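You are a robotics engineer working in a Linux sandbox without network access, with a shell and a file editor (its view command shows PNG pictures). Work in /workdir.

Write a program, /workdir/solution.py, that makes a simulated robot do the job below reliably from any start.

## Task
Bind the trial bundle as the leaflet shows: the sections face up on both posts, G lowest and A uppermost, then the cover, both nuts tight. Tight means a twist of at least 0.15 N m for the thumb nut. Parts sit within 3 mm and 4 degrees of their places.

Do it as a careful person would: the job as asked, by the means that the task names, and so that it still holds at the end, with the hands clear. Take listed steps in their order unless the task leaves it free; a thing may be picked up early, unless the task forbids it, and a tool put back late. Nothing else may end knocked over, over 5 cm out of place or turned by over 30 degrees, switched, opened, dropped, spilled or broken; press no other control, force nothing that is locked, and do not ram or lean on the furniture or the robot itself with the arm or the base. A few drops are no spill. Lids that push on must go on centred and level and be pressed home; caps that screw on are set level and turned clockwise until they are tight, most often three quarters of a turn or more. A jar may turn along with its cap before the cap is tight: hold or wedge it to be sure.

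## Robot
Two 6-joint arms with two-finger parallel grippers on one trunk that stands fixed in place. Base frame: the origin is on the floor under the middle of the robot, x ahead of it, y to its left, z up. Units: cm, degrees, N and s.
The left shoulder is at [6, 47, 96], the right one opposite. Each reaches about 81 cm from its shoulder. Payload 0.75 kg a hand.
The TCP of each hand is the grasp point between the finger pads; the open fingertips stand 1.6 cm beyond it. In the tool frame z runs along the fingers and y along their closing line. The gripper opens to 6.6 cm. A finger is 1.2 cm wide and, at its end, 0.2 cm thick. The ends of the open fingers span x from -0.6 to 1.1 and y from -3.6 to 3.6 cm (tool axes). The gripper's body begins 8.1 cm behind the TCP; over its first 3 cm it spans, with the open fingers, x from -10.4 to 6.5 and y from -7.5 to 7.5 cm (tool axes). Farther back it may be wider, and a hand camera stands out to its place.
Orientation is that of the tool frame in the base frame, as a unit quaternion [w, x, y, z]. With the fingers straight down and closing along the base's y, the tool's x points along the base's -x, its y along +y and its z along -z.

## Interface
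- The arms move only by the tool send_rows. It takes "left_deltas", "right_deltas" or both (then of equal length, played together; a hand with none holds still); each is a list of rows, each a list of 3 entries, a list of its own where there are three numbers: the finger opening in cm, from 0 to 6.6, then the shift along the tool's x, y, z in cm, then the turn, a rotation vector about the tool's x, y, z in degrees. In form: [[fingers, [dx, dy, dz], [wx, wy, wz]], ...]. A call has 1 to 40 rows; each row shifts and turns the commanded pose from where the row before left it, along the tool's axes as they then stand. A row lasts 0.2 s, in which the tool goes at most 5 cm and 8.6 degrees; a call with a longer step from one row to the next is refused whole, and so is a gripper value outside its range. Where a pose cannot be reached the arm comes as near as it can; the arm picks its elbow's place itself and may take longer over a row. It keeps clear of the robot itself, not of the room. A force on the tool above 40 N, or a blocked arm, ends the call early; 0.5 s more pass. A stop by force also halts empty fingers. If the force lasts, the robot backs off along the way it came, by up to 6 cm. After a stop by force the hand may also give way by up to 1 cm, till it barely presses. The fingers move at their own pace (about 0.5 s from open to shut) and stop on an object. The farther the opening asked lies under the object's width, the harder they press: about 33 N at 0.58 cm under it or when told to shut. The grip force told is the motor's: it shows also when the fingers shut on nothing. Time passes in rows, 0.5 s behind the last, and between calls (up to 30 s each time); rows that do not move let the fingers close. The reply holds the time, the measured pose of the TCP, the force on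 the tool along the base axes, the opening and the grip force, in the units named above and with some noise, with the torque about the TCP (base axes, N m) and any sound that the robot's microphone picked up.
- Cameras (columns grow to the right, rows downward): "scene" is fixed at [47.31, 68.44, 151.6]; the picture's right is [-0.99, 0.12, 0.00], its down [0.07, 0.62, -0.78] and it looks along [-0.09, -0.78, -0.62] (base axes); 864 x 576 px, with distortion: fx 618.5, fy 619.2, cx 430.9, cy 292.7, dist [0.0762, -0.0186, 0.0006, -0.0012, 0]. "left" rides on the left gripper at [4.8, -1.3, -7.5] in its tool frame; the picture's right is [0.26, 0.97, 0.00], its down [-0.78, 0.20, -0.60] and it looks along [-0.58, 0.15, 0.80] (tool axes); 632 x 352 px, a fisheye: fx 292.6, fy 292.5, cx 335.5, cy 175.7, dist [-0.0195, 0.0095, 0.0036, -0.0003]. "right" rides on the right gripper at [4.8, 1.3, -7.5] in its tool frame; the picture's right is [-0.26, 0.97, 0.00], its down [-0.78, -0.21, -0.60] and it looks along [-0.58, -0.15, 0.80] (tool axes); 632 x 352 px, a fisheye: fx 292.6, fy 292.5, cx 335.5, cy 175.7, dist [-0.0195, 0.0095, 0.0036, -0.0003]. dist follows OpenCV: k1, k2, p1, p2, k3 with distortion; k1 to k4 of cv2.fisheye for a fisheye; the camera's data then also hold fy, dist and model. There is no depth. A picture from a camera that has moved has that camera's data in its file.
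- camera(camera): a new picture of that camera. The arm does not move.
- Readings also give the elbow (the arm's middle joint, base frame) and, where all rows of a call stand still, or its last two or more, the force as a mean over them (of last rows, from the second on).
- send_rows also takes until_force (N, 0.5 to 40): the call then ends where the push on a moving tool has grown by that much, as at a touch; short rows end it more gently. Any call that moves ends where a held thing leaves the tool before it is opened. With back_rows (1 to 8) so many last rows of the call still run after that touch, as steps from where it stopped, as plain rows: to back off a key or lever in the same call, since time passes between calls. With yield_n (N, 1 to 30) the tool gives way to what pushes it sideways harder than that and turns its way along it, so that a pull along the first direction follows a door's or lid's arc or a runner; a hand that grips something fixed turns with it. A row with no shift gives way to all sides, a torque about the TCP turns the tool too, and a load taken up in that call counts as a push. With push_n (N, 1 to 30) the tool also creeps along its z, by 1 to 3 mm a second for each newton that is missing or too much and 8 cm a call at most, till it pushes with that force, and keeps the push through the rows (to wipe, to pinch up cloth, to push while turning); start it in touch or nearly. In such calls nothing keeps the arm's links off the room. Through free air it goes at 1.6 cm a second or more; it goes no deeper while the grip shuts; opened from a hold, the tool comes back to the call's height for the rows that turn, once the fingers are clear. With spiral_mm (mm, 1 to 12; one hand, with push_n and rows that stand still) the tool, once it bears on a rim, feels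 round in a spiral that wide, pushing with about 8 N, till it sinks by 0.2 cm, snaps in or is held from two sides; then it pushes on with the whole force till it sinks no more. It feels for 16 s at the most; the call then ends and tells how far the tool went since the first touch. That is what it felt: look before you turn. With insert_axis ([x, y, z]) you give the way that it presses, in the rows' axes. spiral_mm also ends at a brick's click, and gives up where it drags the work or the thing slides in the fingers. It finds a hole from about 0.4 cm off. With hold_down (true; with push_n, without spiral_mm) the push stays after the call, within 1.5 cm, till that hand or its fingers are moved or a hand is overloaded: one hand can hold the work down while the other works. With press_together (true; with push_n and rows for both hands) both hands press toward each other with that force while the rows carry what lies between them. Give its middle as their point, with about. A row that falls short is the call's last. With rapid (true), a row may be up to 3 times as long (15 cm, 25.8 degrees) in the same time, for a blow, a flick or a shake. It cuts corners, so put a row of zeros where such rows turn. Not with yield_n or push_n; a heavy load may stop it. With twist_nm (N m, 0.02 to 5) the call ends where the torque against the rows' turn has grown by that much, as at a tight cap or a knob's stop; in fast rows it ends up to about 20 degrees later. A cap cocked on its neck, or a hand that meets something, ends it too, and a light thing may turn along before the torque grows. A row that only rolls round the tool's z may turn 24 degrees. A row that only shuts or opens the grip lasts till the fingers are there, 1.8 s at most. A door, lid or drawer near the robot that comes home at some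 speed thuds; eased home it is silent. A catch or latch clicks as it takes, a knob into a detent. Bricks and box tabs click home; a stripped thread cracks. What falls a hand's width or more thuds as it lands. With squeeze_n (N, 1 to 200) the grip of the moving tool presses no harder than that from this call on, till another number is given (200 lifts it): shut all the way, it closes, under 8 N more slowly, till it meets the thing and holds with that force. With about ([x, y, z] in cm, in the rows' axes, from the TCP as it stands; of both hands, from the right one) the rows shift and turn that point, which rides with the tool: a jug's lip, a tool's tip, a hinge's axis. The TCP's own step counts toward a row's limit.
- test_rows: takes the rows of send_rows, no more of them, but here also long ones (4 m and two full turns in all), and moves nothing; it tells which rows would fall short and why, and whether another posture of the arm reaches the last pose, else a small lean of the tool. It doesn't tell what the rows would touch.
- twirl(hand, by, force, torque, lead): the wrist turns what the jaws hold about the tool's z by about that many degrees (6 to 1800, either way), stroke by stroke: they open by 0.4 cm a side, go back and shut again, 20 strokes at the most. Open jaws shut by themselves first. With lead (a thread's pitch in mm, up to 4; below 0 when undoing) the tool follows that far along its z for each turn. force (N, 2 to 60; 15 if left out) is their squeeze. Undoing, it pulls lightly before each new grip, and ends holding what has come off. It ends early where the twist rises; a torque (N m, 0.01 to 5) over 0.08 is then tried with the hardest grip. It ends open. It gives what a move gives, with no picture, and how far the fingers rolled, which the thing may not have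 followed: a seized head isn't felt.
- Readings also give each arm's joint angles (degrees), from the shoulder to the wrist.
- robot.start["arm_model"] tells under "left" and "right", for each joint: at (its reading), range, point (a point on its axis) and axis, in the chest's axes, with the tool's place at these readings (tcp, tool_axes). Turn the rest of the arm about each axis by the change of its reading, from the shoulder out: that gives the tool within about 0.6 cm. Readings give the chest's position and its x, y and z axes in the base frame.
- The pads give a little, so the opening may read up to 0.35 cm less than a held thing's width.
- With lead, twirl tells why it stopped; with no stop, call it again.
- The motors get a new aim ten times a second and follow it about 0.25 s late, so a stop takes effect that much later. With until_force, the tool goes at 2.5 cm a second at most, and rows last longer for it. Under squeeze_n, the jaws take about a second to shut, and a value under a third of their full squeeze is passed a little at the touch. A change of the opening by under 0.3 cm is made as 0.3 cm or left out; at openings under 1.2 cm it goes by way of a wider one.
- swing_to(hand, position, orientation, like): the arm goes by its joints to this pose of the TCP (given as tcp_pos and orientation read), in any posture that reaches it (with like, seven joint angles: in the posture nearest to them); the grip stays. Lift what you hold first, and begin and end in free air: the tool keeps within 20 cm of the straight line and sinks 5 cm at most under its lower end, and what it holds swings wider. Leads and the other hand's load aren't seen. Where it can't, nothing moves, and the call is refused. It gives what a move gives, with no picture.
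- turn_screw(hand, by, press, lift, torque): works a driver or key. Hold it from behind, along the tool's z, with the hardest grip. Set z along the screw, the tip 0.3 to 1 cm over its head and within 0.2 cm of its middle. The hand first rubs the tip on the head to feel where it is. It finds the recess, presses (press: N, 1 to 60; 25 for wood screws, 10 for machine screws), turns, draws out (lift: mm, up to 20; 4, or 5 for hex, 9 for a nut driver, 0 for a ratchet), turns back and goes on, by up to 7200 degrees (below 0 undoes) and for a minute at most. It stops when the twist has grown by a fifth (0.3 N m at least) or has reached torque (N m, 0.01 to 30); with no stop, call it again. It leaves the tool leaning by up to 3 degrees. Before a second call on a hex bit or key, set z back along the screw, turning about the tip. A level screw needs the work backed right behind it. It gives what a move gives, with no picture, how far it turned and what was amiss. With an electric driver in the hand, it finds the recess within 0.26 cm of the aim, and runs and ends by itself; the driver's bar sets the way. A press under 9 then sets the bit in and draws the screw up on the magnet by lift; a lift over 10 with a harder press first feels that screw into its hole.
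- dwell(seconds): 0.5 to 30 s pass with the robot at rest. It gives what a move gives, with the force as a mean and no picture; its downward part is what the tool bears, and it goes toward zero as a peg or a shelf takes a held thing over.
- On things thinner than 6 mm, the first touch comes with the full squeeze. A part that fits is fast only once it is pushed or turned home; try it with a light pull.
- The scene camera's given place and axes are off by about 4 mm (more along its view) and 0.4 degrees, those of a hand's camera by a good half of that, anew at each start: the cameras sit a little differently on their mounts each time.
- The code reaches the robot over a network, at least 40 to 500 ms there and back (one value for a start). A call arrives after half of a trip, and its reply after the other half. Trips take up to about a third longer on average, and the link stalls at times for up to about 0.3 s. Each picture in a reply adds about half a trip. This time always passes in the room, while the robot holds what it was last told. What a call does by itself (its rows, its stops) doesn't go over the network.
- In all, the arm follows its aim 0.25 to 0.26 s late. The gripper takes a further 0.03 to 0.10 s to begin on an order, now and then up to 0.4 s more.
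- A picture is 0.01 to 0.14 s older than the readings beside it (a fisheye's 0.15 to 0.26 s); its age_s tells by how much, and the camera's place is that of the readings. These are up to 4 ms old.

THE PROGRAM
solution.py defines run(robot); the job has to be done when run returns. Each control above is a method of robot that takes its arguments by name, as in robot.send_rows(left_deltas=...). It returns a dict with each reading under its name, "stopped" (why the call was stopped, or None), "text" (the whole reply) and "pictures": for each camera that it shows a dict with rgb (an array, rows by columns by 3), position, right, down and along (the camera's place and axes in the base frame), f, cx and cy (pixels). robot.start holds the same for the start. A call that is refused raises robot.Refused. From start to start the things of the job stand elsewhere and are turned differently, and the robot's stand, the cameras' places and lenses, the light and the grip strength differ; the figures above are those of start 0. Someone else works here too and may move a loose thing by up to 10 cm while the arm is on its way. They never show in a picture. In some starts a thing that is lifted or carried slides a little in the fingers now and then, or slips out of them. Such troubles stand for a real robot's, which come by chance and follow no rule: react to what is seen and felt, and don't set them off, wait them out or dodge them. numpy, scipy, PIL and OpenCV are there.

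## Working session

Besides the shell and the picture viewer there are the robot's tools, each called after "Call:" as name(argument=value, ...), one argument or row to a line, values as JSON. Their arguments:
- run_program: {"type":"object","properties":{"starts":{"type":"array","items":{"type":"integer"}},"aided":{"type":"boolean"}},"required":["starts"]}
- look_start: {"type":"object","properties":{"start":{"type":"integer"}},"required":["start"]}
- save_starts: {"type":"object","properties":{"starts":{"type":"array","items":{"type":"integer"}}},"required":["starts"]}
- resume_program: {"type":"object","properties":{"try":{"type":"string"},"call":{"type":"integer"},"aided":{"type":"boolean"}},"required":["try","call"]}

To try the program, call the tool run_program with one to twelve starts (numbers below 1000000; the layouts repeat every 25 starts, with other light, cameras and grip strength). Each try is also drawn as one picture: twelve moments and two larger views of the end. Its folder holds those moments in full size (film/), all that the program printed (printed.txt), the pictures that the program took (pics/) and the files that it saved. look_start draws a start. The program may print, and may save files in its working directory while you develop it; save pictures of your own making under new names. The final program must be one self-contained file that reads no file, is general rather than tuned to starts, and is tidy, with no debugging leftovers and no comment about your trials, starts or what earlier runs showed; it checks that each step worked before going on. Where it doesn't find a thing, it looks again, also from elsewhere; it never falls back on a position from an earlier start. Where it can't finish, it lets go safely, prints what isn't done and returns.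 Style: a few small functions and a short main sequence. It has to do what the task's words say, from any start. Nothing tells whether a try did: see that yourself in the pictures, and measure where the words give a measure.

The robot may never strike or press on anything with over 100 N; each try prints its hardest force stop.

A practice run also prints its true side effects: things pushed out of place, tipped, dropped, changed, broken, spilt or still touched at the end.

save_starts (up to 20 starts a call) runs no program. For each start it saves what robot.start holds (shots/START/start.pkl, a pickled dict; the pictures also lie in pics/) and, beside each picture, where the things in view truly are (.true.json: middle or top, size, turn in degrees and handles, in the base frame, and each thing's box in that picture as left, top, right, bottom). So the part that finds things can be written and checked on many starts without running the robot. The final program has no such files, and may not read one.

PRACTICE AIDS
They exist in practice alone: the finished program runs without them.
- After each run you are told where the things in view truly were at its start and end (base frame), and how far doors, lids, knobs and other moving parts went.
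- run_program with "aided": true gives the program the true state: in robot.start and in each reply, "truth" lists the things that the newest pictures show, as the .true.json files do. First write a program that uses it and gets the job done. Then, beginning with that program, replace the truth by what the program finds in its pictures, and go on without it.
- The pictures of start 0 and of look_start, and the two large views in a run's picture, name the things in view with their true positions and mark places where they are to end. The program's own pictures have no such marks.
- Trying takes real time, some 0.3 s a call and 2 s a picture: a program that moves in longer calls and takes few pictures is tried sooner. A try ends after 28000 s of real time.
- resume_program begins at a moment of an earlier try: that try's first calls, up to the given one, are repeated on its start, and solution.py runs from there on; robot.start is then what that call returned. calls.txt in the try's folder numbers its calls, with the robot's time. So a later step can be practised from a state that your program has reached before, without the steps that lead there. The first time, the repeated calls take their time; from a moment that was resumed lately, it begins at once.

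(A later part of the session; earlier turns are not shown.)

```bash
cd /workdir && cat src/00_head.py src/10_space.py src/20_things.py src/30_vision.py
```

```text
"""Bind the trial bundle: seven sections and the cover onto two posts, then both thumb nuts."""
from contextlib import suppress
from copy import copy
from itertools import combinations, permutations, product

import cv2
import numpy as np
from scipy.linalg import block_diag
from scipy.optimize import least_squares, linear_sum_assignment
from scipy.sparse.csgraph import dijkstra
from scipy.spatial import ConvexHull
from scipy.spatial.transform import Rotation

# ---------------------------------------------------------------- poses (4 x 4, cm and degrees)

inv, norm = np.linalg.inv, np.linalg.norm
X, Y, Z = np.eye(3)


def pose(axes=np.eye(3), at=(0, 0, 0)):
    result = np.tile(np.eye(4), np.broadcast_shapes(np.shape(axes)[:-2], np.shape(at)[:-1]) + (1, 1))
    result[..., :3, :3], result[..., :3, 3] = axes, at
    return result


def shift(x=0., y=0., z=0.):
    return pose(at=np.stack(np.broadcast_arrays(x, y, z), -1))


def turn(x=0., y=0., z=0.):
    vector = np.stack(np.broadcast_arrays(x, y, z), -1).astype(float)
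    axes = Rotation.from_rotvec(np.nan_to_num(vector).reshape(-1, 3), degrees=True).as_matrix()
    return pose(axes.reshape(vector.shape + (3,)))


def twist(step):
    """A pose as its shift and its rotation vector."""
    return np.concatenate([step[..., :3, 3], Rotation.from_matrix(step[..., :3, :3]).as_rotvec(degrees=True)], -1)


def untwist(six):
    six = np.moveaxis(six, -1, 0)
    return shift(*six[:3]) @ turn(*six[3:])


def between(start, end, count):
    return start @ untwist(np.linspace(0, twist(inv(start) @ end), count + 1)[1:])


def place(frame, points):
    points = np.asarray(points, float)
    moved = points.reshape(-1, 3) @ frame[..., :3, :3].swapaxes(-1, -2) + frame[..., None, :3, 3]
    return moved.reshape(frame.shape[:-2] + points.shape)


def unit(vectors):
    return vectors / (norm(vectors, axis=-1, keepdims=True) + 1e-12)


def grid(*ranges):
    return np.stack(np.meshgrid(*ranges, indexing="ij"), -1).reshape(-1, len(ranges)).astype(float)


def spread(limit, step):
    return np.arange(-int(limit / step), int(limit / step) + 1) * step


class Solid:
    """The convex hull of some corners, with points along its edges."""

    def __init__(self, corners):
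        self.planes = np.unique(ConvexHull(corners).equations.round(5), axis=0)
        on = abs(corners @ self.planes[:, :3].T + self.planes[:, 3]) < .01
        self.points = np.concatenate([corners] + [
            np.linspace(corners[i], corners[j], 2 + int(norm(corners[i] - corners[j]) / 3))[1:-1]
            for i, j in combinations(range(len(corners)), 2) if (on[i] & on[j]).sum() > 1])

    def hides(self, eye, points):
        outside = self.planes[:, :3] @ eye + self.planes[:, 3] + .02
        rate = (points - eye) @ self.planes[:, :3].T + 1e-12
        cut = -outside / rate
        return np.where(rate < 0, cut, 0).max(-1).clip(0) < np.where(rate > 0, cut, 1).min(-1).clip(None, 1)


def box(xs, ys, zs):
    return Solid(grid(xs, ys, zs))


# ---------------------------------------------------------------- the things' shapes

TABLE, BOARD = 74., 80.2  # heights of the table and of the back board's face
POSTS, POST_TOP = np.array([[0., -4., 0.], [0., 4., 0.]]), 5.25
NUT_RADIUS, NUT_HEIGHT = 1.135, 1.3
STACK = [  # from below: name, paint, thickness, place of the tab
    ("section G", "grey", .4, -9), ("section F", "pink", .6, -6), ("section E", "blue", .6, -3),
    ("section D", "green", .6, 0), ("section C", "yellow", .7, 3), ("section B", "orange", .4, 6),
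    ("section A", "red", .5, 9), ("cover", "purple", .2, None)]


def edge(start, end, outward, facing=Z, beyond=(0, 0, 0), spacing=.4):
    """Marks along a line where paint ends. Each holds its point, the line's way, the way out of the paint,
    the painted face's normal and that of a face beyond which has the same paint."""
    start, end = np.array(start, float), np.array(end, float)
    count = max(1, int(norm(end - start) / spacing))
    points = start + (end - start) * (np.arange(count)[:, None] + .5) / count
    return np.array([[point, unit(end - start), outward, facing, beyond] for point in points])


def window(xs, ys):
    """Marks round a rectangle that is left out of the paint."""
    return np.concatenate([edge((x, ys[0] + .3, 0), (x, ys[1] - .3, 0), side * X) for x, side in zip(xs, (1, -1))] +
                          [edge((xs[0] + .3, y, 0), (xs[1] - .3, y, 0), side * Y) for y, side in zip(ys, (1, -1))])


def ring(centre, radius, sign, count=12):
    ways = turn(z=np.arange(count) * 360 / count)[:, :3, 0]
    return np.array([[centre + radius * way, np.cross(Z, way), sign * way, Z, 0 * Z] for way in ways])


def box_edges(*spans):
    """Marks on the long edges of a painted box, once for either face that meets there."""
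    axes, marks = np.eye(3), []
    for (i, j, k), a, b in product(permutations(range(3)), (0, 1), (0, 1)):
        start, end = np.zeros(3), np.zeros(3)
        start[[i, j, k]] = spans[i][a], spans[j][b], spans[k][0]
        end[[i, j, k]] = spans[i][a], spans[j][b], spans[k][1]
        if norm(end - start) > .5:
            marks.append(edge(start, end, (2 * a - 1) * axes[i], (2 * b - 1) * axes[j], (2 * a - 1) * axes[i]))
    return np.concatenate(marks)


class Body:
    """A rigid thing: its solids, its pose, its paint and the marks where that ends."""

    def __init__(self, solids, frame=np.eye(4), paint=None, marks=np.zeros((0, 5, 3))):
        self.solids, self.pose, self.paint, self.marks = solids, frame, paint, marks

    def marks_for(self, eye):
        """The marks that show from a point given in the body's frame."""
        sight = unit(eye - self.marks[:, 0])
        return self.marks[((sight * self.marks[:, 3]).sum(-1) > .08) & ((sight * self.marks[:, 4]).sum(-1) <= .08)]


class Plate(Body):
    """A section or a board. The origin is on its face between the holes; x runs from the tab edge to the holes."""

    def __init__(self, name, paint, thickness, tab, label=True):
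        self.name, self.thickness, self.label = name, thickness, label
        self.front, self.back, side, sheet = (-13.9, 1.5, 10.8, .2) if tab is None else (-13.6, 1.2, 10.5, .08)
        spans = (self.front, self.back), (-side, side)
        solids, marks = [box(*spans, (-thickness, 0))], [box_edges(*spans, (-sheet, 0))]
        if tab is not None:
            solids.append(box((self.front - 1.4, self.front + .1), (tab - 1.5, tab + 1.5), (-sheet - .1, .1)))
        if label:
            marks += [window((-11, -4.4) if tab is None else (-10.72, -5.71), (-7, 7))]
            marks += [ring(hole, .32, -1) for hole in POSTS]
        super().__init__(solids, paint=paint, marks=np.concatenate(marks))

    def marks_for(self, eye):
        marks = super().marks_for(eye)
        return marks[unit(eye - marks[:, 0])[:, 2] > .1]


class Round(Body):
    """Upright brass cylinders, known by their outline against whatever lies behind them."""

    def __init__(self, centres, radius, bottom, top):
        self.centres, self.radius, self.bottom, self.top = centres, radius, bottom, top
        rim = ring(0, .9 * radius, 1, 6)[:, 0]
        super().__init__([Solid(np.r_[centre + rim + bottom * Z, centre + rim + top * Z]) for centre in centres])

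    def marks_for(self, eye):
        marks = []
        for centre in self.centres:
            side = unit(np.cross(Z, eye - centre))
            for way in side, -side:
                foot = centre + self.radius * way
                marks.append(edge(foot + self.bottom * Z, foot + self.top * Z, way, spacing=.2))
            for height in self.bottom, self.top:
                rim = ring(centre + height * Z, self.radius, 1, 12 + int(20 * self.radius))
                near = ((eye - rim[:, 0]) * rim[:, 2]).sum(-1) > 0
                marks.append(rim[near != ((eye[2] > height) == (height == self.top))])
        return np.concatenate(marks)


class Nut(Round):
    """A thumb nut: a disc with a dark bore, on a short hub. The origin is in the middle of the hub's underside."""

    def __init__(self, frame):
        super().__init__(np.zeros((1, 3)), NUT_RADIUS, .43, NUT_HEIGHT - .03)
        self.pose = frame

    def marks_for(self, eye):
        bore = ring(NUT_HEIGHT * Z, .25, 1)
        return np.r_[super().marks_for(eye), bore[unit(eye - bore[:, 0])[:, 2] > .3]]


def wooden_jig():
    """The jig's platform, lip and fences. The origin is between the posts, on the back board."""
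    spans = [((-14.39, 2.36), (-11.67, 11.67), (-1.48, -.28)), ((-14.42, -14.), (-11.2, 11.2), (-.28, .05)),
             ((1.63, 2.35), (-11.68, 11.68), (-.28, .7)), ((-6.13, 1.63), (10.93, 11.68), (-.28, .7)),
             ((-6.13, 1.63), (-11.68, -10.93), (-.28, .7))]
    return Body([box(*span) for span in spans], paint="wood", marks=np.concatenate([box_edges(*s) for s in spans]))


# ---------------------------------------------------------------- pictures

PAINTS = {  # each in shade and in light, against the table's grey
    "white": [(1., 1., 1.), (1.3, 1.3, 1.3)], "grey": [(.58, .58, .57), (.75, .75, .74)],
    "black": [(.15, .15, .15), (.33, .33, .33)], "wood": [(.5, .37, .22), (.95, .77, .48), (1.2, 1.06, .84)],
    "purple": [(.27, .14, .28), (.55, .32, .58), (.72, .5, .78)], "red": [(.74, .26, .24), (1., .45, .42)],
    "orange": [(.95, .58, .23), (1.25, .88, .48)], "yellow": [(.85, .7, .26), (1.2, 1.1, .5)],
    "green": [(.42, .7, .4), (.65, .97, .68)], "blue": [(.28, .43, .64), (.5, .72, 1.)],
    "pink": [(1.05, .76, .88), (1.25, 1.03, 1.18)]}


def tint(rgb):
    """Colours as two chroma values and a lightness that counts for little."""
    light = rgb.mean(-1) + .06
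    return np.stack([(rgb[..., 0] - rgb[..., 1]) / light,
                     .6 * (rgb[..., 0] + rgb[..., 1] - 2 * rgb[..., 2]) / light, .3 * np.log(light)], -1)


def sample(image, pixels):
    flat = np.nan_to_num(pixels).reshape(-1, pixels.shape[-2], 2).clip(-9, 9999).astype(np.float32)
    parts = [cv2.remap(image, flat[i:i + 30000], None, cv2.INTER_LINEAR, borderMode=cv2.BORDER_REPLICATE)
             for i in range(0, len(flat), 30000)]
    return np.concatenate(parts).reshape(pixels.shape[:-1] + image.shape[2:])


class View:
    """A picture, its lens, and the pose of its camera."""

    def __init__(self, picture, fingers=()):
        axes = np.array([picture["right"], picture["down"], picture["along"]]).T
        self.pose = pose(Rotation.from_matrix(axes).as_matrix(), picture["position"])
        self.lens, self.fingers = picture, fingers
        rgb = picture["rgb"].astype(np.float32) + 1
        red, green, blue = rgb[::4, ::4].reshape(-1, 3).T
        plain = (abs((red + blue) / green - 2) < .16) & (abs(blue / red - .88) < .2) & (green > 90)
        self.rgb = rgb / np.median(np.c_[red, green, blue][plain], axis=0) if plain.sum() > 50 else rgb / 170
        self.tint = tint(cv2.GaussianBlur(self.rgb, (0, 0), .7))
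        self.paints, self.shares = dict(PAINTS), {}

    def project(self, points):
        x, y, z = np.moveaxis(place(inv(self.pose), points), -1, 0)
        k = self.lens["dist"]
        if self.lens["model"] == "fisheye":
            radius = np.hypot(x, y) + 1e-9
            angle = np.arctan2(radius, z).clip(None, 1.5)
            scale = angle * np.polyval([*k[3::-1], 1], angle ** 2) / radius
            u, v = x * scale, y * scale
        else:
            x, y = (x / z.clip(1e-3)).clip(-1.5, 1.5), (y / z.clip(1e-3)).clip(-1.5, 1.5)
            r2 = x * x + y * y
            scale = np.polyval([k[4], k[1], k[0], 1], r2)
            u = x * scale + 2 * k[2] * x * y + k[3] * (r2 + 2 * x * x)
            v = y * scale + 2 * k[3] * x * y + k[2] * (r2 + 2 * y * y)
        return np.stack([self.lens["f"] * u + self.lens["cx"], self.lens["fy"] * v + self.lens["cy"]], -1)

    def holds(self, pixels):
        size = np.array(self.rgb.shape[1::-1])
        inside = ((pixels > 4) & (pixels < size - 5)).all(-1)
        if self.lens["model"] == "fisheye":
            inside &= norm(pixels - [self.lens["cx"], self.lens["cy"]], axis=-1) < 1.05 * self.lens["f"]
        return inside

    def clear(self, points, bodies):
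        """Which points these bodies don't hide."""
        clear = np.ones(len(points), bool)
        for body in bodies:
            back = inv(body.pose)
            eye, local = place(back, self.pose[:3, 3]), place(back, points)
            for solid in body.solids:
                clear[clear] = ~solid.hides(eye, local[clear])
        return clear

    def sees(self, points, bodies):
        return self.holds(self.project(points)) & self.clear(points, [*bodies, Body(self.fingers, self.pose)])

    def adapt(self, plate, bodies):
        """Add a plate's paint and its label's white, as the light falls on them here, to the known shades."""
        face = grid(np.arange(-13, 1), spread(9, 1.5), [.05])
        on_label = (abs(face[:, 0] + 8.2) < 2.5) & (abs(face[:, 1]) < 7) & plate.label
        for paint, part in (plate.paint, ~on_label), ("white", on_label):
            points = place(plate.pose, face[part])
            points = points[self.sees(points, [plate, *bodies])]
            if len(points) > 12:
                shade = np.median(sample(self.rgb, self.project(points)), axis=0)
                self.paints[paint], self.shares = [*self.paints[paint], shade], {}

    def marks(self, body, bodies):
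        """The body's marks in sight: their points, their pixels and the way out of the paint in the picture."""
        marks = body.marks_for(place(inv(body.pose), self.pose[:3, 3]))
        marks = marks[self.sees(place(body.pose, marks[:, 0]), bodies)]
        pixels, along, outward = (self.project(place(body.pose, marks[:, 0] + step))
                                  for step in (0, .05 * marks[:, 1], .05 * marks[:, 2]))
        normal = unit(along - pixels)[:, ::-1] * [1, -1]
        return place(body.pose, marks[:, 0]), pixels, normal * np.sign(((outward - pixels) * normal).sum(-1))[:, None]

    def share(self, paint):
        """For each pixel, how likely it is to show that paint."""
        if not self.shares:
            odds = {name: sum((.003 + cv2.transform(np.square(self.tint - shade), np.ones((1, 3)))) ** -2
                              for shade in tint(np.float32(shades))) for name, shades in self.paints.items()}
            total = sum(odds.values())
            self.shares = {name: (value / total).astype(np.float32) for name, value in odds.items()}
        return self.shares[paint]


def crossings(view, body, bodies, reach):
    """Where the picture shows the body's paint end, near each mark: points, normals, misses in pixels, weights."""
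    points, pixels, normal = view.marks(body, bodies)
    if not len(points):
        return points, normal, np.zeros(0), np.zeros(0)
    steps = np.arange(-reach - 2, reach + 2.1, .5)
    line = pixels[:, None] + normal[:, None] * steps[:, None]
    rgb = np.mean([sample(view.rgb, line + side * normal[:, None, ::-1] * [1, -1]) for side in (-1, 0, 1)], axis=0)
    if body.paint:
        share = sample(view.share(body.paint), line)
    else:
        share = ((norm(tint(rgb) - tint(rgb[:, -2:-1]), axis=-1) - .08) / .3).clip(0, 1)
    slope = norm(rgb[:, 2:] - rgb[:, :-2], axis=-1)
    peak = (slope[:, 3:-3] >= slope[:, 2:-4]) & (slope[:, 3:-3] >= slope[:, 4:-2])
    score = peak * (slope[:, 3:-3] / .06).clip(0, 1) * (share[:, :-8] - share[:, 8:]).clip(0)
    best = (score / (1 + (steps[4:-4] / reach) ** 2)).argmax(1)
    rows = np.arange(len(best))
    window = slope[rows[:, None], best[:, None] + np.arange(1, 6)]
    window = (window - .5 * window[:, 2:3]).clip(0) + 1e-9
    miss = steps[best + 4] + window @ np.linspace(-1, 1, 5) / window.sum(1)
    return points, normal, miss, (score[rows, best] / .4).clip(0, 1) * (score[rows, best] > .1)


def leverage(view, points, normal, frame):
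    """Pixels along the normals that the points go for each cm and degree that they move with the frame."""
    pixels = view.project(points)
    push = np.stack([((view.project(points + .01 * axis) - pixels) * normal).sum(-1) / .01
                     for axis in frame[:3, :3].T], -1)
    return np.c_[push, np.radians(np.cross(place(inv(frame), points), push))]


def within(shifts, turns, pivot=(0, 0, 0)):
    """How firmly a pose is believed that may be off by so many cm and degrees, at and about a point of its own."""
    rows = np.eye(6)
    rows[:3, 3:] = np.radians(np.cross(pivot, np.eye(3)))
    rows /= np.r_[np.ones(3) * shifts, np.ones(3) * turns][:, None]
    return rows.T @ rows


def fit(view, shown, free, others=(), reaches=(10, 10, 8, 6, 4, 3, 2, 2)):
    """Move what is free (bodies or the view, each with how firmly its pose is believed) till the shown bodies'
    marks lie on the picture's edges. Gives, for each shown body, how many marks met an edge and how many it shows."""
    expected, trust = [thing.pose for thing in free], block_diag(*free.values())
    for reach in reaches:
        matrix, met = trust.copy(), []
        vector = trust @ np.concatenate([twist(inv(thing.pose) @ first) for thing, first in zip(free, expected)])
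        for body in shown:
            points, normal, miss, weight = crossings(view, body, [*shown, *others], reach)
            met.append([np.sum((weight > 0) & (abs(miss) < 1.2)), len(miss)])
            weight = .3 * weight / (1 + (4 * miss / reach) ** 2) * (2 / reach) ** 2
            rows = np.hstack([leverage(view, points, normal, thing.pose) * ((thing is body) - (thing is view))
                              for thing in free])
            matrix += rows.T @ (rows * weight[:, None])
            vector += rows.T @ (miss * weight)
        covariance = inv(matrix)
        for i, (thing, step) in enumerate(zip(free, (covariance @ vector).reshape(-1, 6))):
            thing.pose, thing.scatter = thing.pose @ untwist(step), covariance[6 * i:6 * i + 6, 6 * i:6 * i + 6]
    return np.array(met)


def matched(met, least, share=.5):
    found, shown = met.reshape(-1, 2).sum(0)
    return found >= max(least, share * shown)


def contrast(view, body, frames, others, width, count=50):
    """For the body at each of these poses near its own: how well its paint ends where its marks are."""
    marks = body.marks_for(place(inv(body.pose), view.pose[:3, 3]))
    marks = marks[view.clear(place(body.pose, marks[:, 0]), others)]
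    marks = marks[::len(marks) // count + 1]
    if not len(marks):
        return np.zeros(len(frames))
    inner, outer = (view.project(place(frames, marks[:, 0] + side * marks[:, 2])) for side in (-width, width))
    share = view.share(body.paint)
    return ((sample(share, inner) - sample(share, outer)) * view.holds(outer)).mean(-1)


def about(frame, *ranges):
    """Motions in the room: each combination of these shifts (x, y, z) and turns (x, y, z) in the frame's axes."""
    return frame @ untwist(grid(*ranges)) @ inv(frame)


def search(view, bodies, motions, others=(), width=.5):
    """The motion after which the bodies match the picture best, and how well they then do."""
    score = np.mean([contrast(view, body, motions @ body.pose, [*bodies, *others], width)
                     for body in bodies if body.paint], axis=0)
    return motions[score.argmax()], score.max()
```

```bash
cd /workdir && cat src/40_arm.py src/50_room.py src/60_survey.py
```

```text
# ---------------------------------------------------------------- the arms

UPPER_ARM, FOREARM, HAND = (5.955, 30.), 30., 20.
LOWEST, HIGHEST = np.array([-120, -70, 16, -171, 12, -171]), np.array([120, 69.5, 165, 171, 116, 171])
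# How far friction and sag leave each joint from its aim, going down and going up.
LAG = np.array([[.17, 2.3, .8, .17, .2, .2], [-.2, .12, -.25, -.15, -.3, -.15]])
# The doubt about each joint's zero, about the shoulder's pose and about the camera's mount.
ARM_DOUBT = np.array([2.5, 1.5, 1.5, 4, 2, 3, .6, .6, .15, .1, .1, .4, .2, .2, .2, .25, .25, .25])
EMPTY = .07  # fingers that have shut on nothing are nearer than this
FINGER = np.concatenate([grid((-.6, .9), (0, .3), [1.6]), grid((-1.2, 1.75), (0, 2.9), [-2.6]),
                         grid((-1.8, 2.1), (0, 3.6), [-4.2]), grid((-2, 2.3), (0, 3.6), [-8.1])])
LINKS = [[box((-2.5, 8), (-3.5, 3.5), (8, 33))], [box((0, 32), (-3.2, 3.2), (-3, 3))],
         [box((-2.2, 2.3), (-7.5, 7.5), (-10.6, -8.1)), box((-3.3, 3.3), (-3.5, 3.5), (-21, -10)),
          box((-10.6, -3), (-2.6, 2.6), (-15, -9.2)),
          Solid(np.r_[grid((2.6, 5.4), (-2.4, 2.4), [-6.9]), grid((2.6, 6.5), (-2.4, 2.4), (-9.2, -10.6))])]]


class Unfinished(Exception):
    """A step that can't be done."""


class Dropped(Unfinished):
    """What a hand carried has left it."""


def links(base, side, joints):
    """The poses of the upper arm, the forearm and the tool."""
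    waist, shoulder, elbow, roll, bend, spin = np.moveaxis(joints, -1, 0)
    upper = base @ turn(z=side * waist) @ turn(y=shoulder)
    fore = upper @ shift(UPPER_ARM[0], 0, UPPER_ARM[1]) @ turn(y=elbow - 90) @ turn(x=side * roll)
    return upper, fore, fore @ shift(FOREARM) @ turn(y=bend + 90) @ turn(z=side * spin) @ shift(z=HAND)


def joints_for(base, side, tools):
    """The joints that give these tool poses; out of reach the elbow comes out straight."""
    tools = inv(base) @ tools
    x, y, z = np.moveaxis(tools[..., :3, 3] - HAND * tools[..., :3, 2], -1, 0)
    upper, crook = np.hypot(*UPPER_ARM), np.arctan2(*UPPER_ARM)
    reach = norm([x, y, z], axis=0)
    at_shoulder = np.arccos(np.clip((upper ** 2 + reach ** 2 - FOREARM ** 2) / (2 * upper * reach), -1, 1))
    at_elbow = np.arccos(np.clip((reach ** 2 - upper ** 2 - FOREARM ** 2) / (2 * upper * FOREARM), -1, 1))
    waist, shoulder, elbow = np.degrees([np.arctan2(y, x), np.arctan2(np.hypot(x, y), z) - at_shoulder - crook,
                                         at_elbow + crook])
    rest = inv(turn(z=waist) @ turn(y=shoulder + elbow - 90)) @ tools @ turn(y=-90)
    roll, bend, spin = np.degrees([np.arctan2(rest[..., 1, 0], -rest[..., 2, 0]), np.arccos(rest[..., 0, 0].clip(-1, 1)),
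                                   np.arctan2(rest[..., 0, 1], rest[..., 0, 2])])
    return np.stack([side * waist, shoulder, elbow, side * roll, bend, side * spin], -1)


class Arm:
    """One arm. Its joints and its tool pose are the true ones, as far as its camera has shown the readings' errors."""

    def __init__(self, robot, hand):
        self.robot, self.hand, self.side = robot, hand, 1 if hand == "right" else -1
        model, chest = robot.start["arm_model"][hand], np.round(robot.start["chest position"], 1)
        self.shoulder = shift(*(chest + model["point"][1]))
        self.errors, self.sightings, self.sag = np.zeros(18), [], np.zeros(6)
        self.held, self.in_hand, self.opening = None, np.eye(4), 6.6
        self.take_in(robot.start)
        self.aim, self.mount = self.told, inv(self.told) @ View(robot.start["pictures"][hand]).pose

    def take_in(self, reply):
        w, *xyz = reply[self.hand + "_orientation"]
        self.told = pose(Rotation.from_quat([*xyz, w]).as_matrix(), reply[self.hand + "_tcp_pos"])
        self.width, self.reply = reply[self.hand + "_gripper_width"], reply
        if self.held:
            self.held.pose = self.tool @ self.in_hand

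    @property
    def joints(self):
        return joints_for(self.shoulder, self.side, self.told) + self.errors[:6]

    @property
    def tool(self):
        return self.links(self.joints)[2]

    def links(self, joints):
        return links(self.shoulder @ untwist(self.errors[6:12]), self.side, joints)

    def solve(self, tools):
        return joints_for(self.shoulder @ untwist(self.errors[6:12]), self.side, tools)

    def strain(self, joints):
        """A cost that grows toward the joints' limits and is infinite beyond them."""
        room = np.minimum(joints - self.errors[:6] - LOWEST, HIGHEST - joints + self.errors[:6])
        return np.where(room > 0, np.exp(-room.clip(0) / 8), np.inf).sum(-1)

    def camera(self, read, errors):
        tool = links(self.shoulder @ untwist(errors[6:12]), self.side, read + errors[:6])[2]
        return tool @ self.mount @ untwist(errors[12:])

    def fingers(self, width):
        return [FINGER * [1, sign, 1] + sign * width / 2 * Y for sign in (-1, 1)]

    def bodies(self):
        upper, fore, tool = self.links(self.joints)
        return [Body(LINKS[0], upper), Body(LINKS[1], fore),
                Body(LINKS[2] + [Solid(finger) for finger in self.fingers(self.width)], tool)]

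    def view(self, reply):
        return View(reply["pictures"][self.hand], [Solid(place(inv(self.mount), f)) for f in self.fingers(self.width)])

    def look(self):
        """A new picture from the hand's camera, at the pose where that is believed to be."""
        self.take_in(self.robot.dwell(seconds=.5))
        view = self.view(self.robot.camera(camera=self.hand))
        view.read = joints_for(self.shoulder, self.side, view.pose @ inv(self.mount))
        view.pose = self.camera(view.read, self.errors)
        return view

    def calibrate(self, view):
        """Fit the readings' errors to all pictures whose true pose was found."""
        scatter = view.scatter + np.diag(np.repeat([.06, .12], 3) ** 2)
        self.sightings.append((view.read, inv(view.pose), inv(np.linalg.cholesky(scatter))))
        read, back, weight = map(np.array, zip(*self.sightings))

        def misses(errors):
            miss = weight @ twist(back @ self.camera(read, errors))[..., None]
            return np.r_[miss.ravel(), errors / ARM_DOUBT]

        self.errors = least_squares(misses, self.errors, loss="soft_l1", f_scale=2, max_nfev=12).x

    def aim_for(self, joints, way=0):
        """The pose to command for these joints, when each comes down (-1), comes up (1) or rests (0)."""
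        lag = self.sag + (LAG[0] * (1 - way) + LAG[1] * (1 + way)) / 2
        return links(self.shoulder, self.side, joints - self.errors[:6] - lag)[2]

    def resume(self):
        """Make the commanded pose known, at the start and after a call that was stopped."""
        self.aim = self.aim_for(self.joints)
        x, y, z, w = Rotation.from_matrix(self.aim[:3, :3]).as_quat().tolist()
        self.take_in(self.robot.swing_to(hand=self.hand, position=self.aim[:3, 3].tolist(), orientation=[w, x, y, z]))

    def send(self, aims, **options):
        poses = [self.aim]
        for aim in aims:
            step = twist(inv(poses[-1]) @ aim)
            poses.extend(between(poses[-1], aim, 1 + int(max(norm(step[:3]) / 4.9, norm(step[3:]) / 8.5))))
        steps, self.aim = twist(inv(poses[:-1]) @ poses[1:]), poses[-1]
        for first in range(0, len(steps), 40):
            rows = [[float(self.opening), step[:3].tolist(), step[3:].tolist()] for step in steps[first:first + 40]]
            self.take_in(self.robot.send_rows(**{self.hand + "_deltas": rows}, **options))
            if self.reply["stopped"]:
                self.aim = self.told
            if self.held and self.width < EMPTY:
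                self.held = None
                raise Dropped(f"the {self.hand} hand has lost its load")
            if self.reply["stopped"]:
                return False
        return True

    def grip(self, opening, squeeze=200):
        if opening != self.opening:
            self.opening = opening
            self.send([self.aim_for(self.joints)] * 2, squeeze_n=squeeze)

    def follow(self, path, pace=1., way=None, **options):
        """Drive the joints through a path, each aimed past its goal by its lag; tell whether nothing stopped them."""
        path = np.vstack([self.joints, path])
        fine = np.vstack([path[:1]] + [np.linspace(a, b, 2 + int(abs(b - a).max() / 2))[1:] for a, b in zip(path, path[1:])])
        tools = self.links(fine)[2]
        steps = twist(inv(tools[:-1]) @ tools[1:])
        clock = np.r_[0, np.maximum(norm(steps[:, :3], axis=1) / 3.5, norm(steps[:, 3:], axis=1) / 6.5).cumsum() / pace]
        ticks = np.linspace(0, clock[-1], 2 + int(clock[-1]))
        marks = np.array([np.interp(ticks, clock, column) for column in fine.T]).T
        trend, aims = np.zeros(6), []
        for before, mark in zip(marks, marks[1:]):
            trend = (.8 * trend + (mark - before) / .1).clip(-1, 1)
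            aims.append(self.aim_for(mark, trend if way is None else way))
        return self.send(aims, **options)

    def glide(self, tool, pace=.5):
        """Move the tool straight to a pose; go on when it's only stopped by parting from what it has let go."""
        step = twist(inv(self.tool) @ tool)
        if not self.follow(self.solve(between(self.tool, tool, 1 + int(norm(step[:3]) + norm(step[3:]) / 3))), pace):
            if "left the tool" in self.reply["stopped"]:
                self.glide(tool, pace)

    def settle(self, tool, tolerance, onward=-Z, point=(0, 0, 0)):
        """Bring a point of the tool exactly to its place. At each try all joints come from 2 cm behind, the way
        that they turn when the tool goes on, so that their lags repeat and can be learnt. Give the last miss."""
        goal = self.solve(tool)
        run_up = 2 * (self.solve(shift(*onward) @ tool) - goal)
        way = np.copysign(1, run_up)
        for _ in range(4):
            self.follow([goal - way * np.maximum(abs(run_up), [.5, 1, 1.2, .8, .8, .8])], .5, -way)
            self.follow([goal], .13, way)
            miss = place(self.tool, point) - place(tool, point)
            print("settle", miss)
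            self.sag = (self.sag + .8 * (self.joints - goal)).clip(-1, 1)
            if norm(miss - .5 * (miss @ onward) * onward) < tolerance:
                break
        return norm(miss)


# ---------------------------------------------------------------- the room and the ways through it

PARKED = np.array([0, -35, 95, 0, 100, 0.])
UPRIGHT = pose(np.array([-Z, -X, Y]).T)  # a plate standing on its hole edge and facing along y


class Sorter(Body):
    """Four slots in a row along y, which is also the way that the plates face."""

    def __init__(self, frame, plates):
        super().__init__([box((-8, 8), (-10, 10), (0, 5))], frame)
        self.plates, self.aside = list(plates), np.zeros(3)
        for plate, y in zip(plates, (np.arange(4) - 1.5) * 5.5):
            plate.pose = frame @ shift(0, y + plate.thickness / 2, 1.4 + plate.back) @ UPRIGHT

    def move(self, motion):
        for body in self, *self.plates:
            body.pose = motion @ body.pose

    def hull(self):
        if not self.plates:
            return self
        points = np.concatenate([place(inv(self.pose) @ plate.pose, solid.points) for plate in self.plates for solid in plate.solids])
        return Body(self.solids + [box(*np.c_[points.min(0) - .3, points.max(0) + .3])], self.pose)


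class Room:
    """What is known of the things, and the two arms among them."""

    def __init__(self, robot):
        self.robot, self.left, self.right = robot, Arm(robot, "left"), Arm(robot, "right")
        self.jig, self.posts = wooden_jig(), Round(POSTS, .25, 0, POST_TOP - .17)
        self.plates, self.stack = [Plate(*entry) for entry in STACK], [Plate("back board", "purple", .2, None, False)]
        self.sorters, self.bound = [], []
        self.table = Body([box((10, 120), (-120, 120), (0, TABLE))])
        self.stand = Body([box((-40, 18), (-90, 90), (78, 83.3))])
        self.unseen = [Body([box((20, 120), (-120, 120), (0, 92))])]

    def put_jig(self, frame):
        self.jig.pose = self.posts.pose = self.stack[0].pose = frame

    @property
    def height(self):
        return sum(plate.thickness for plate in self.stack[1:])

    def other(self, arm):
        return self.left if arm is self.right else self.right

    def furniture(self):
        """The table, the robot's stand, and the leaflet somewhere behind the jig."""
        leaflet = Solid(np.r_[grid((4.5, 36), (-32, 32), [-6]), grid((17, 36), (-32, 32), [21])])
        return [self.table, self.stand, Body([leaflet], self.jig.pose)]

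    def bundle(self):
        """The jig on its runners, with all that lies on it."""
        pile = np.r_[grid((-13.9, 1.6), (-10.9, 10.9), (-1, self.height)), grid([-15.1], (-10.5, -7.5), [0]),
                     grid([-15.1], (7.5, 10.5), [max(0, self.height - .2)])]
        return Body([box((-12, 1), (-9.7, 9.7), (-6.2, -1.5)), box((-14.4, 2.4), (-11.7, 11.7), (-1.5, .7)), Solid(pile),
                     *(box((-.3, .3), (y - .3, y + .3), (0, POST_TOP)) for y in POSTS[:, 1])], self.jig.pose)

    def obstacles(self, arm):
        other, sorters = self.other(arm), [sorter.hull() for sorter in self.sorters]
        return [*self.furniture(), *other.bodies(), *filter(None, [other.held]), self.bundle(), *sorters, *self.bound, *self.unseen]

    def screens(self, arm=None):
        """All that may hide something from that arm's camera."""
        bodies = [self.jig, *self.stack[-1:], *self.sorters, *(plate for sorter in self.sorters for plate in sorter.plates)]
        for each in self.left, self.right:
            bodies += [*filter(None, [each.held]), *(each.bodies() if each is not arm else [])]
        return bodies


def gaps(arm, joints, obstacles, width=None):
    """For each posture, how far the arm and its load stay from each obstacle."""
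    hand = [solid.points for solid in LINKS[2] + [Solid(finger) for finger in arm.fingers(width or arm.width)]]
    load = [place(arm.in_hand, solid.points) for solid in arm.held.solids] if arm.held else []
    parts = LINKS[0][0].points, LINKS[1][0].points, np.concatenate(hand + load)
    points = np.concatenate([place(*pair) for pair in zip(arm.links(np.reshape(joints, (-1, 6))), parts)], axis=1)
    return distances(points, obstacles)


def distances(points, obstacles):
    """From each set of points to each obstacle."""
    flat = np.r_[points.reshape(-1, 3).T, np.ones((1, points[..., 0].size))].astype(np.float32)
    return np.stack([np.min([(np.float32(solid.planes @ inv(body.pose)) @ flat).max(0).reshape(points.shape[:-1]).min(-1)
                             for solid in body.solids], axis=0) for body in obstacles], -1)


def route(arm, goal, obstacles, margin):
    """A short path of joints to the goal, searched among random postures. Only near its ends may the margin shrink."""
    ends, random = np.array([arm.joints, goal]), np.random.default_rng(int(9 * margin))
    at_ends = gaps(arm, ends, obstacles)

    def clear(joints):
        away = abs(joints[:, None] - ends).max(-1)[..., None]
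        return (gaps(arm, joints, obstacles) > np.minimum(margin, (at_ends - .3 + margin / 40 * away).min(1))).all(-1)

    def passable(a, b):
        return clear(np.linspace(a, b, 3 + int(abs(b - a).max() / 2.5))).all()

    if passable(*ends):
        return ends[1:]
    nearby = shift(*(random.normal([-3, 0, 8], 6, (120, 1, 3)).T)).reshape(-1, 1, 4, 4) @ arm.links(ends)[2]
    anywhere = ends[0] + random.random((250, 1)) * (goal - ends[0]) + random.normal([0, -12, -5, 0, 0, 0], 20, (250, 6))
    nodes = np.r_[arm.solve(nearby).reshape(-1, 6), anywhere]
    nodes = nodes[np.isfinite(arm.strain(nodes))]
    nodes = np.r_[ends, nodes[clear(nodes)]]
    lengths, checked = 4 + norm((nodes[:, None] - nodes) * [1, 1, 1, .4, .5, .3], axis=-1) ** 1.1, set()
    for _ in range(600):
        before, path = dijkstra(lengths, indices=1, return_predecessors=True)[1], [0]
        while before[path[-1]] >= 0:
            path.append(before[path[-1]])
        if path[-1] != 1:
            break
        for pair in zip(path, path[1:]):
            if pair not in checked and not passable(*nodes[list(pair)]):
                lengths[pair] = lengths[pair[::-1]] = 0
                break
            checked.add(pair)
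        else:
            return nodes[path[1:]]
    if margin > 1:
        return route(arm, goal, obstacles, margin / 2)
    raise Unfinished(f"the {arm.hand} arm finds no free way")


def travel(room, arm, goal):
    if not arm.follow(route(arm, goal, room.obstacles(arm), 3), .7 if arm.held else 1.):
        raise Unfinished(f"the {arm.hand} arm was stopped on its way: {arm.reply['stopped']}")


def park(room, arm):
    if abs(arm.joints - PARKED).max() > 10:
        travel(room, arm, PARKED)


def viewpoint(room, arm, bodies, nearest, shun=(), obstacles=(), margin=4., screens=(), way=-Z, cone=90):
    """The posture from which the arm's camera tells most about these bodies, away from those to be shunned.
    It looks the given way, give or take so many degrees."""
    random, count = np.random.default_rng(len(shun)), 30000
    centre = np.mean([place(body.pose, solid.points).mean(0) for body in bodies for solid in body.solids[:2]], axis=0)
    along = unit(random.normal(way, cone / 75, (count, 3)))
    right = unit(np.cross(along, random.normal(size=(count, 3))))
    ranges = np.linspace(nearest, nearest + 24, count)[:, None]
    cameras = pose(np.stack([right, np.cross(along, right), along], -1), centre - along * ranges)
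    cameras = cameras @ turn(x=random.uniform(-16, -4, count))
    joints = arm.solve(cameras @ inv(arm.mount))
    keep, blocking = [], [*room.obstacles(arm), *obstacles]
    for part in np.array_split(np.flatnonzero((arm.strain(joints) < 1.1) & (along @ way > np.cos(np.radians(cone)))), 12):
        if len(part) and len(keep) < 150:
            keep.extend(part[gaps(arm, joints[part], blocking).min(-1) > margin][:50])
    if not keep:
        raise Unfinished(f"the {arm.hand} camera can't be brought into view")
    view, screens, worth = arm.view(room.robot.start), [*bodies, *screens], []
    for view.pose, posture in zip(cameras[keep], joints[keep]):
        rows = [leverage(view, *view.marks(body, screens)[::2], body.pose) for body in bodies]
        told = np.mean([np.linalg.slogdet(part.T @ part + np.eye(6))[1] for part in rows])
        near = sum(np.exp(-norm(posture - other) / 40) for other in shun)
        worth.append(told - 12 * near - 2 * arm.strain(posture) - norm(posture - arm.joints) / 100)
    return joints[keep[np.argmax(worth)]]


# ---------------------------------------------------------------- finding the things

def find_jig(room):
    """Find the jig in the fixed camera's picture; the arms' cameras are then calibrated on it."""
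    view = View(room.robot.camera(camera="scene")["pictures"]["scene"])
    shown = [room.jig, *room.stack]
    room.put_jig(shift(50, 0, BOARD))
    motions = about(room.jig.pose, spread(22, .8), spread(40, .8), [0], [0], [0], spread(12, 4))
    room.put_jig(search(view, shown, motions, width=.6)[0] @ room.jig.pose)
    met = fit(view, shown, {body: within((1, 1, .001), (.001, .001, 3)) for body in shown}, room.screens())
    room.put_jig(room.jig.pose)
    return matched(met, 60)


def register(room, view, limit, others=()):
    """Find a hand camera's true pose from the jig in its picture, up to so many degrees from where it is believed."""
    top = room.stack[-1]
    motions = about(view.pose, [0], [0], [-1, 0, 1], *[spread(limit, .7)] * 2, spread(.8 * limit, 2))
    view.pose = inv(search(view, [room.jig, top], motions, others)[0]) @ view.pose
    view.adapt(top, [room.jig, *others])
    free = {view: within(1.5, 3), top: within((.05, .05, .02), .2)}
    return matched(fit(view, [room.jig, top, room.posts], free, others, (12, 12, 8, 8, 6, 6, 4, 3, 2)), 80)


def calibrate(room, arm, views):
    """Learn the errors of an arm's readings from pictures of the jig, taken in unlike postures."""
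    tried = []
    while len(arm.sightings) < views:
        if len(tried) > views + 3:
            raise Unfinished(f"the {arm.hand} camera doesn't find the jig")
        tried.append(viewpoint(room, arm, [room.jig], 26, tried, margin=3 if arm.sightings else 6))
        travel(room, arm, tried[-1])
        view = arm.look()
        if register(room, view, 4 if len(arm.sightings) > 1 else 10):
            arm.calibrate(view)


def spot_sorter(view, centre, plates):
    """The row of four of these plates, somewhere round a point, that matches the picture best."""
    along, across, best = spread(18, 1.5), spread(24, .5), (-1,)
    shifts = shift(*grid(along, across).T)
    toward = view.pose[:3, 3] - centre
    for yaw in np.degrees(np.arctan2(-toward[0], toward[1])) + spread(75, 5):
        frame, scores = shift(*centre) @ turn(z=yaw), []
        neighbour = Body([box((-20, 20), (.1, .2), (0, 11))], frame)
        for plate in plates:
            plate.pose = frame @ shift(0, plate.thickness / 2, 1.4 + plate.back) @ UPRIGHT
            scores.append(contrast(view, plate, frame @ shifts @ inv(frame) @ plate.pose, [plate, neighbour], .8, 24))
        scores = np.reshape(scores, (len(plates), len(along), len(across)))
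        rows = np.stack([scores[..., 11 * slot:len(across) - 33 + 11 * slot] for slot in range(4)])
        total = rows.max(1).clip(0).sum(0)
        i, j = np.unravel_index(total.argmax(), total.shape)
        if total[i, j] > best[0]:
            best = total[i, j], frame @ shift(along[i], across[j] + 8.25), rows[..., i, j]
    return Sorter(best[1], [plates[k] for k in linear_sum_assignment(-best[2])[1]])


def fit_sorter(view, sorter, limit):
    """Bring a sorter and its plates to where the picture shows them, up to so many cm from where they were."""
    plates, believed = sorter.plates, view.pose
    for reach, step in [(limit, .15 + limit / 14), (.9, .3)] if limit > 1 else []:
        motions = about(sorter.pose, spread(reach, 2 * step), spread(reach, step), [0], [0], [0], spread(3 * reach, 5 * step))
        sorter.move(search(view, plates, motions, [sorter], step + .1)[0])
    for plate in plates:
        view.adapt(plate, [sorter, *plates])
    doubt = within(.4, .7, place(inv(view.pose), sorter.pose[:3, 3] + 12 * Z))
    met = fit(view, plates, {view: doubt}, [sorter])
    if matched(met, 30):
        sorter.move(believed @ inv(view.pose))
    return met


def front_view(room, sorter, reach, tried, margin=4):
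    """A picture of a sorter from its front, by the arm that it faces, in a posture not tried yet."""
    arm = room.left if sorter.pose[1, 1] > 0 else room.right
    park(room, room.other(arm))
    arm.grip(6.6)
    way = unit(-sorter.pose[:3, 1] - Z)
    tried.append(viewpoint(room, arm, sorter.plates, reach, tried[-2:], margin=margin, way=way, cone=20))
    travel(room, arm, tried[-1])
    return arm.look()


def find_sorters(room):
    """Look on either side of the jig till every plate has been found in a sorter."""
    missing, tried = list(room.plates), []
    for x, y in (-8, 30), (-8, -30), (-16, 26), (-16, -26), (0, 26), (0, -26), (-8, 40), (-8, -40):
        centre = place(room.jig.pose, [x, y, TABLE - BOARD])
        if not missing or any(norm(sorter.pose[:3, 3] - centre) < 25 for sorter in room.sorters):
            continue
        sorter = Sorter(shift(*centre) @ turn(z=180 * (y > 0)), missing[:4])
        for reach in 40, 34:
            view = front_view(room, sorter, reach, tried)
            sorter = spot_sorter(view, sorter.pose[:3, 3], missing)
            if all(matched(met, 25) for met in fit_sorter(view, sorter, 2)):
                room.sorters.append(sorter)
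                missing = [plate for plate in missing if plate not in sorter.plates]
                break
    if missing:
        raise Unfinished("not found: " + ", ".join(plate.name for plate in missing))
    room.unseen = []


def survey(room):
    for arm in room.left, room.right:
        arm.resume()
        arm.glide(shift(z=max(0, 108 - arm.tool[2, 3])) @ arm.tool, 1)
    room.put_jig(shift(50, -15, BOARD))
    for arm in room.right, room.left:
        park(room, arm)
    if not any(find_jig(room) for _ in range(3)):
        raise Unfinished("the jig is not in sight")
    calibrate(room, room.left, 3)
    park(room, room.left)
    calibrate(room, room.right, 3)
    find_sorters(room)
```

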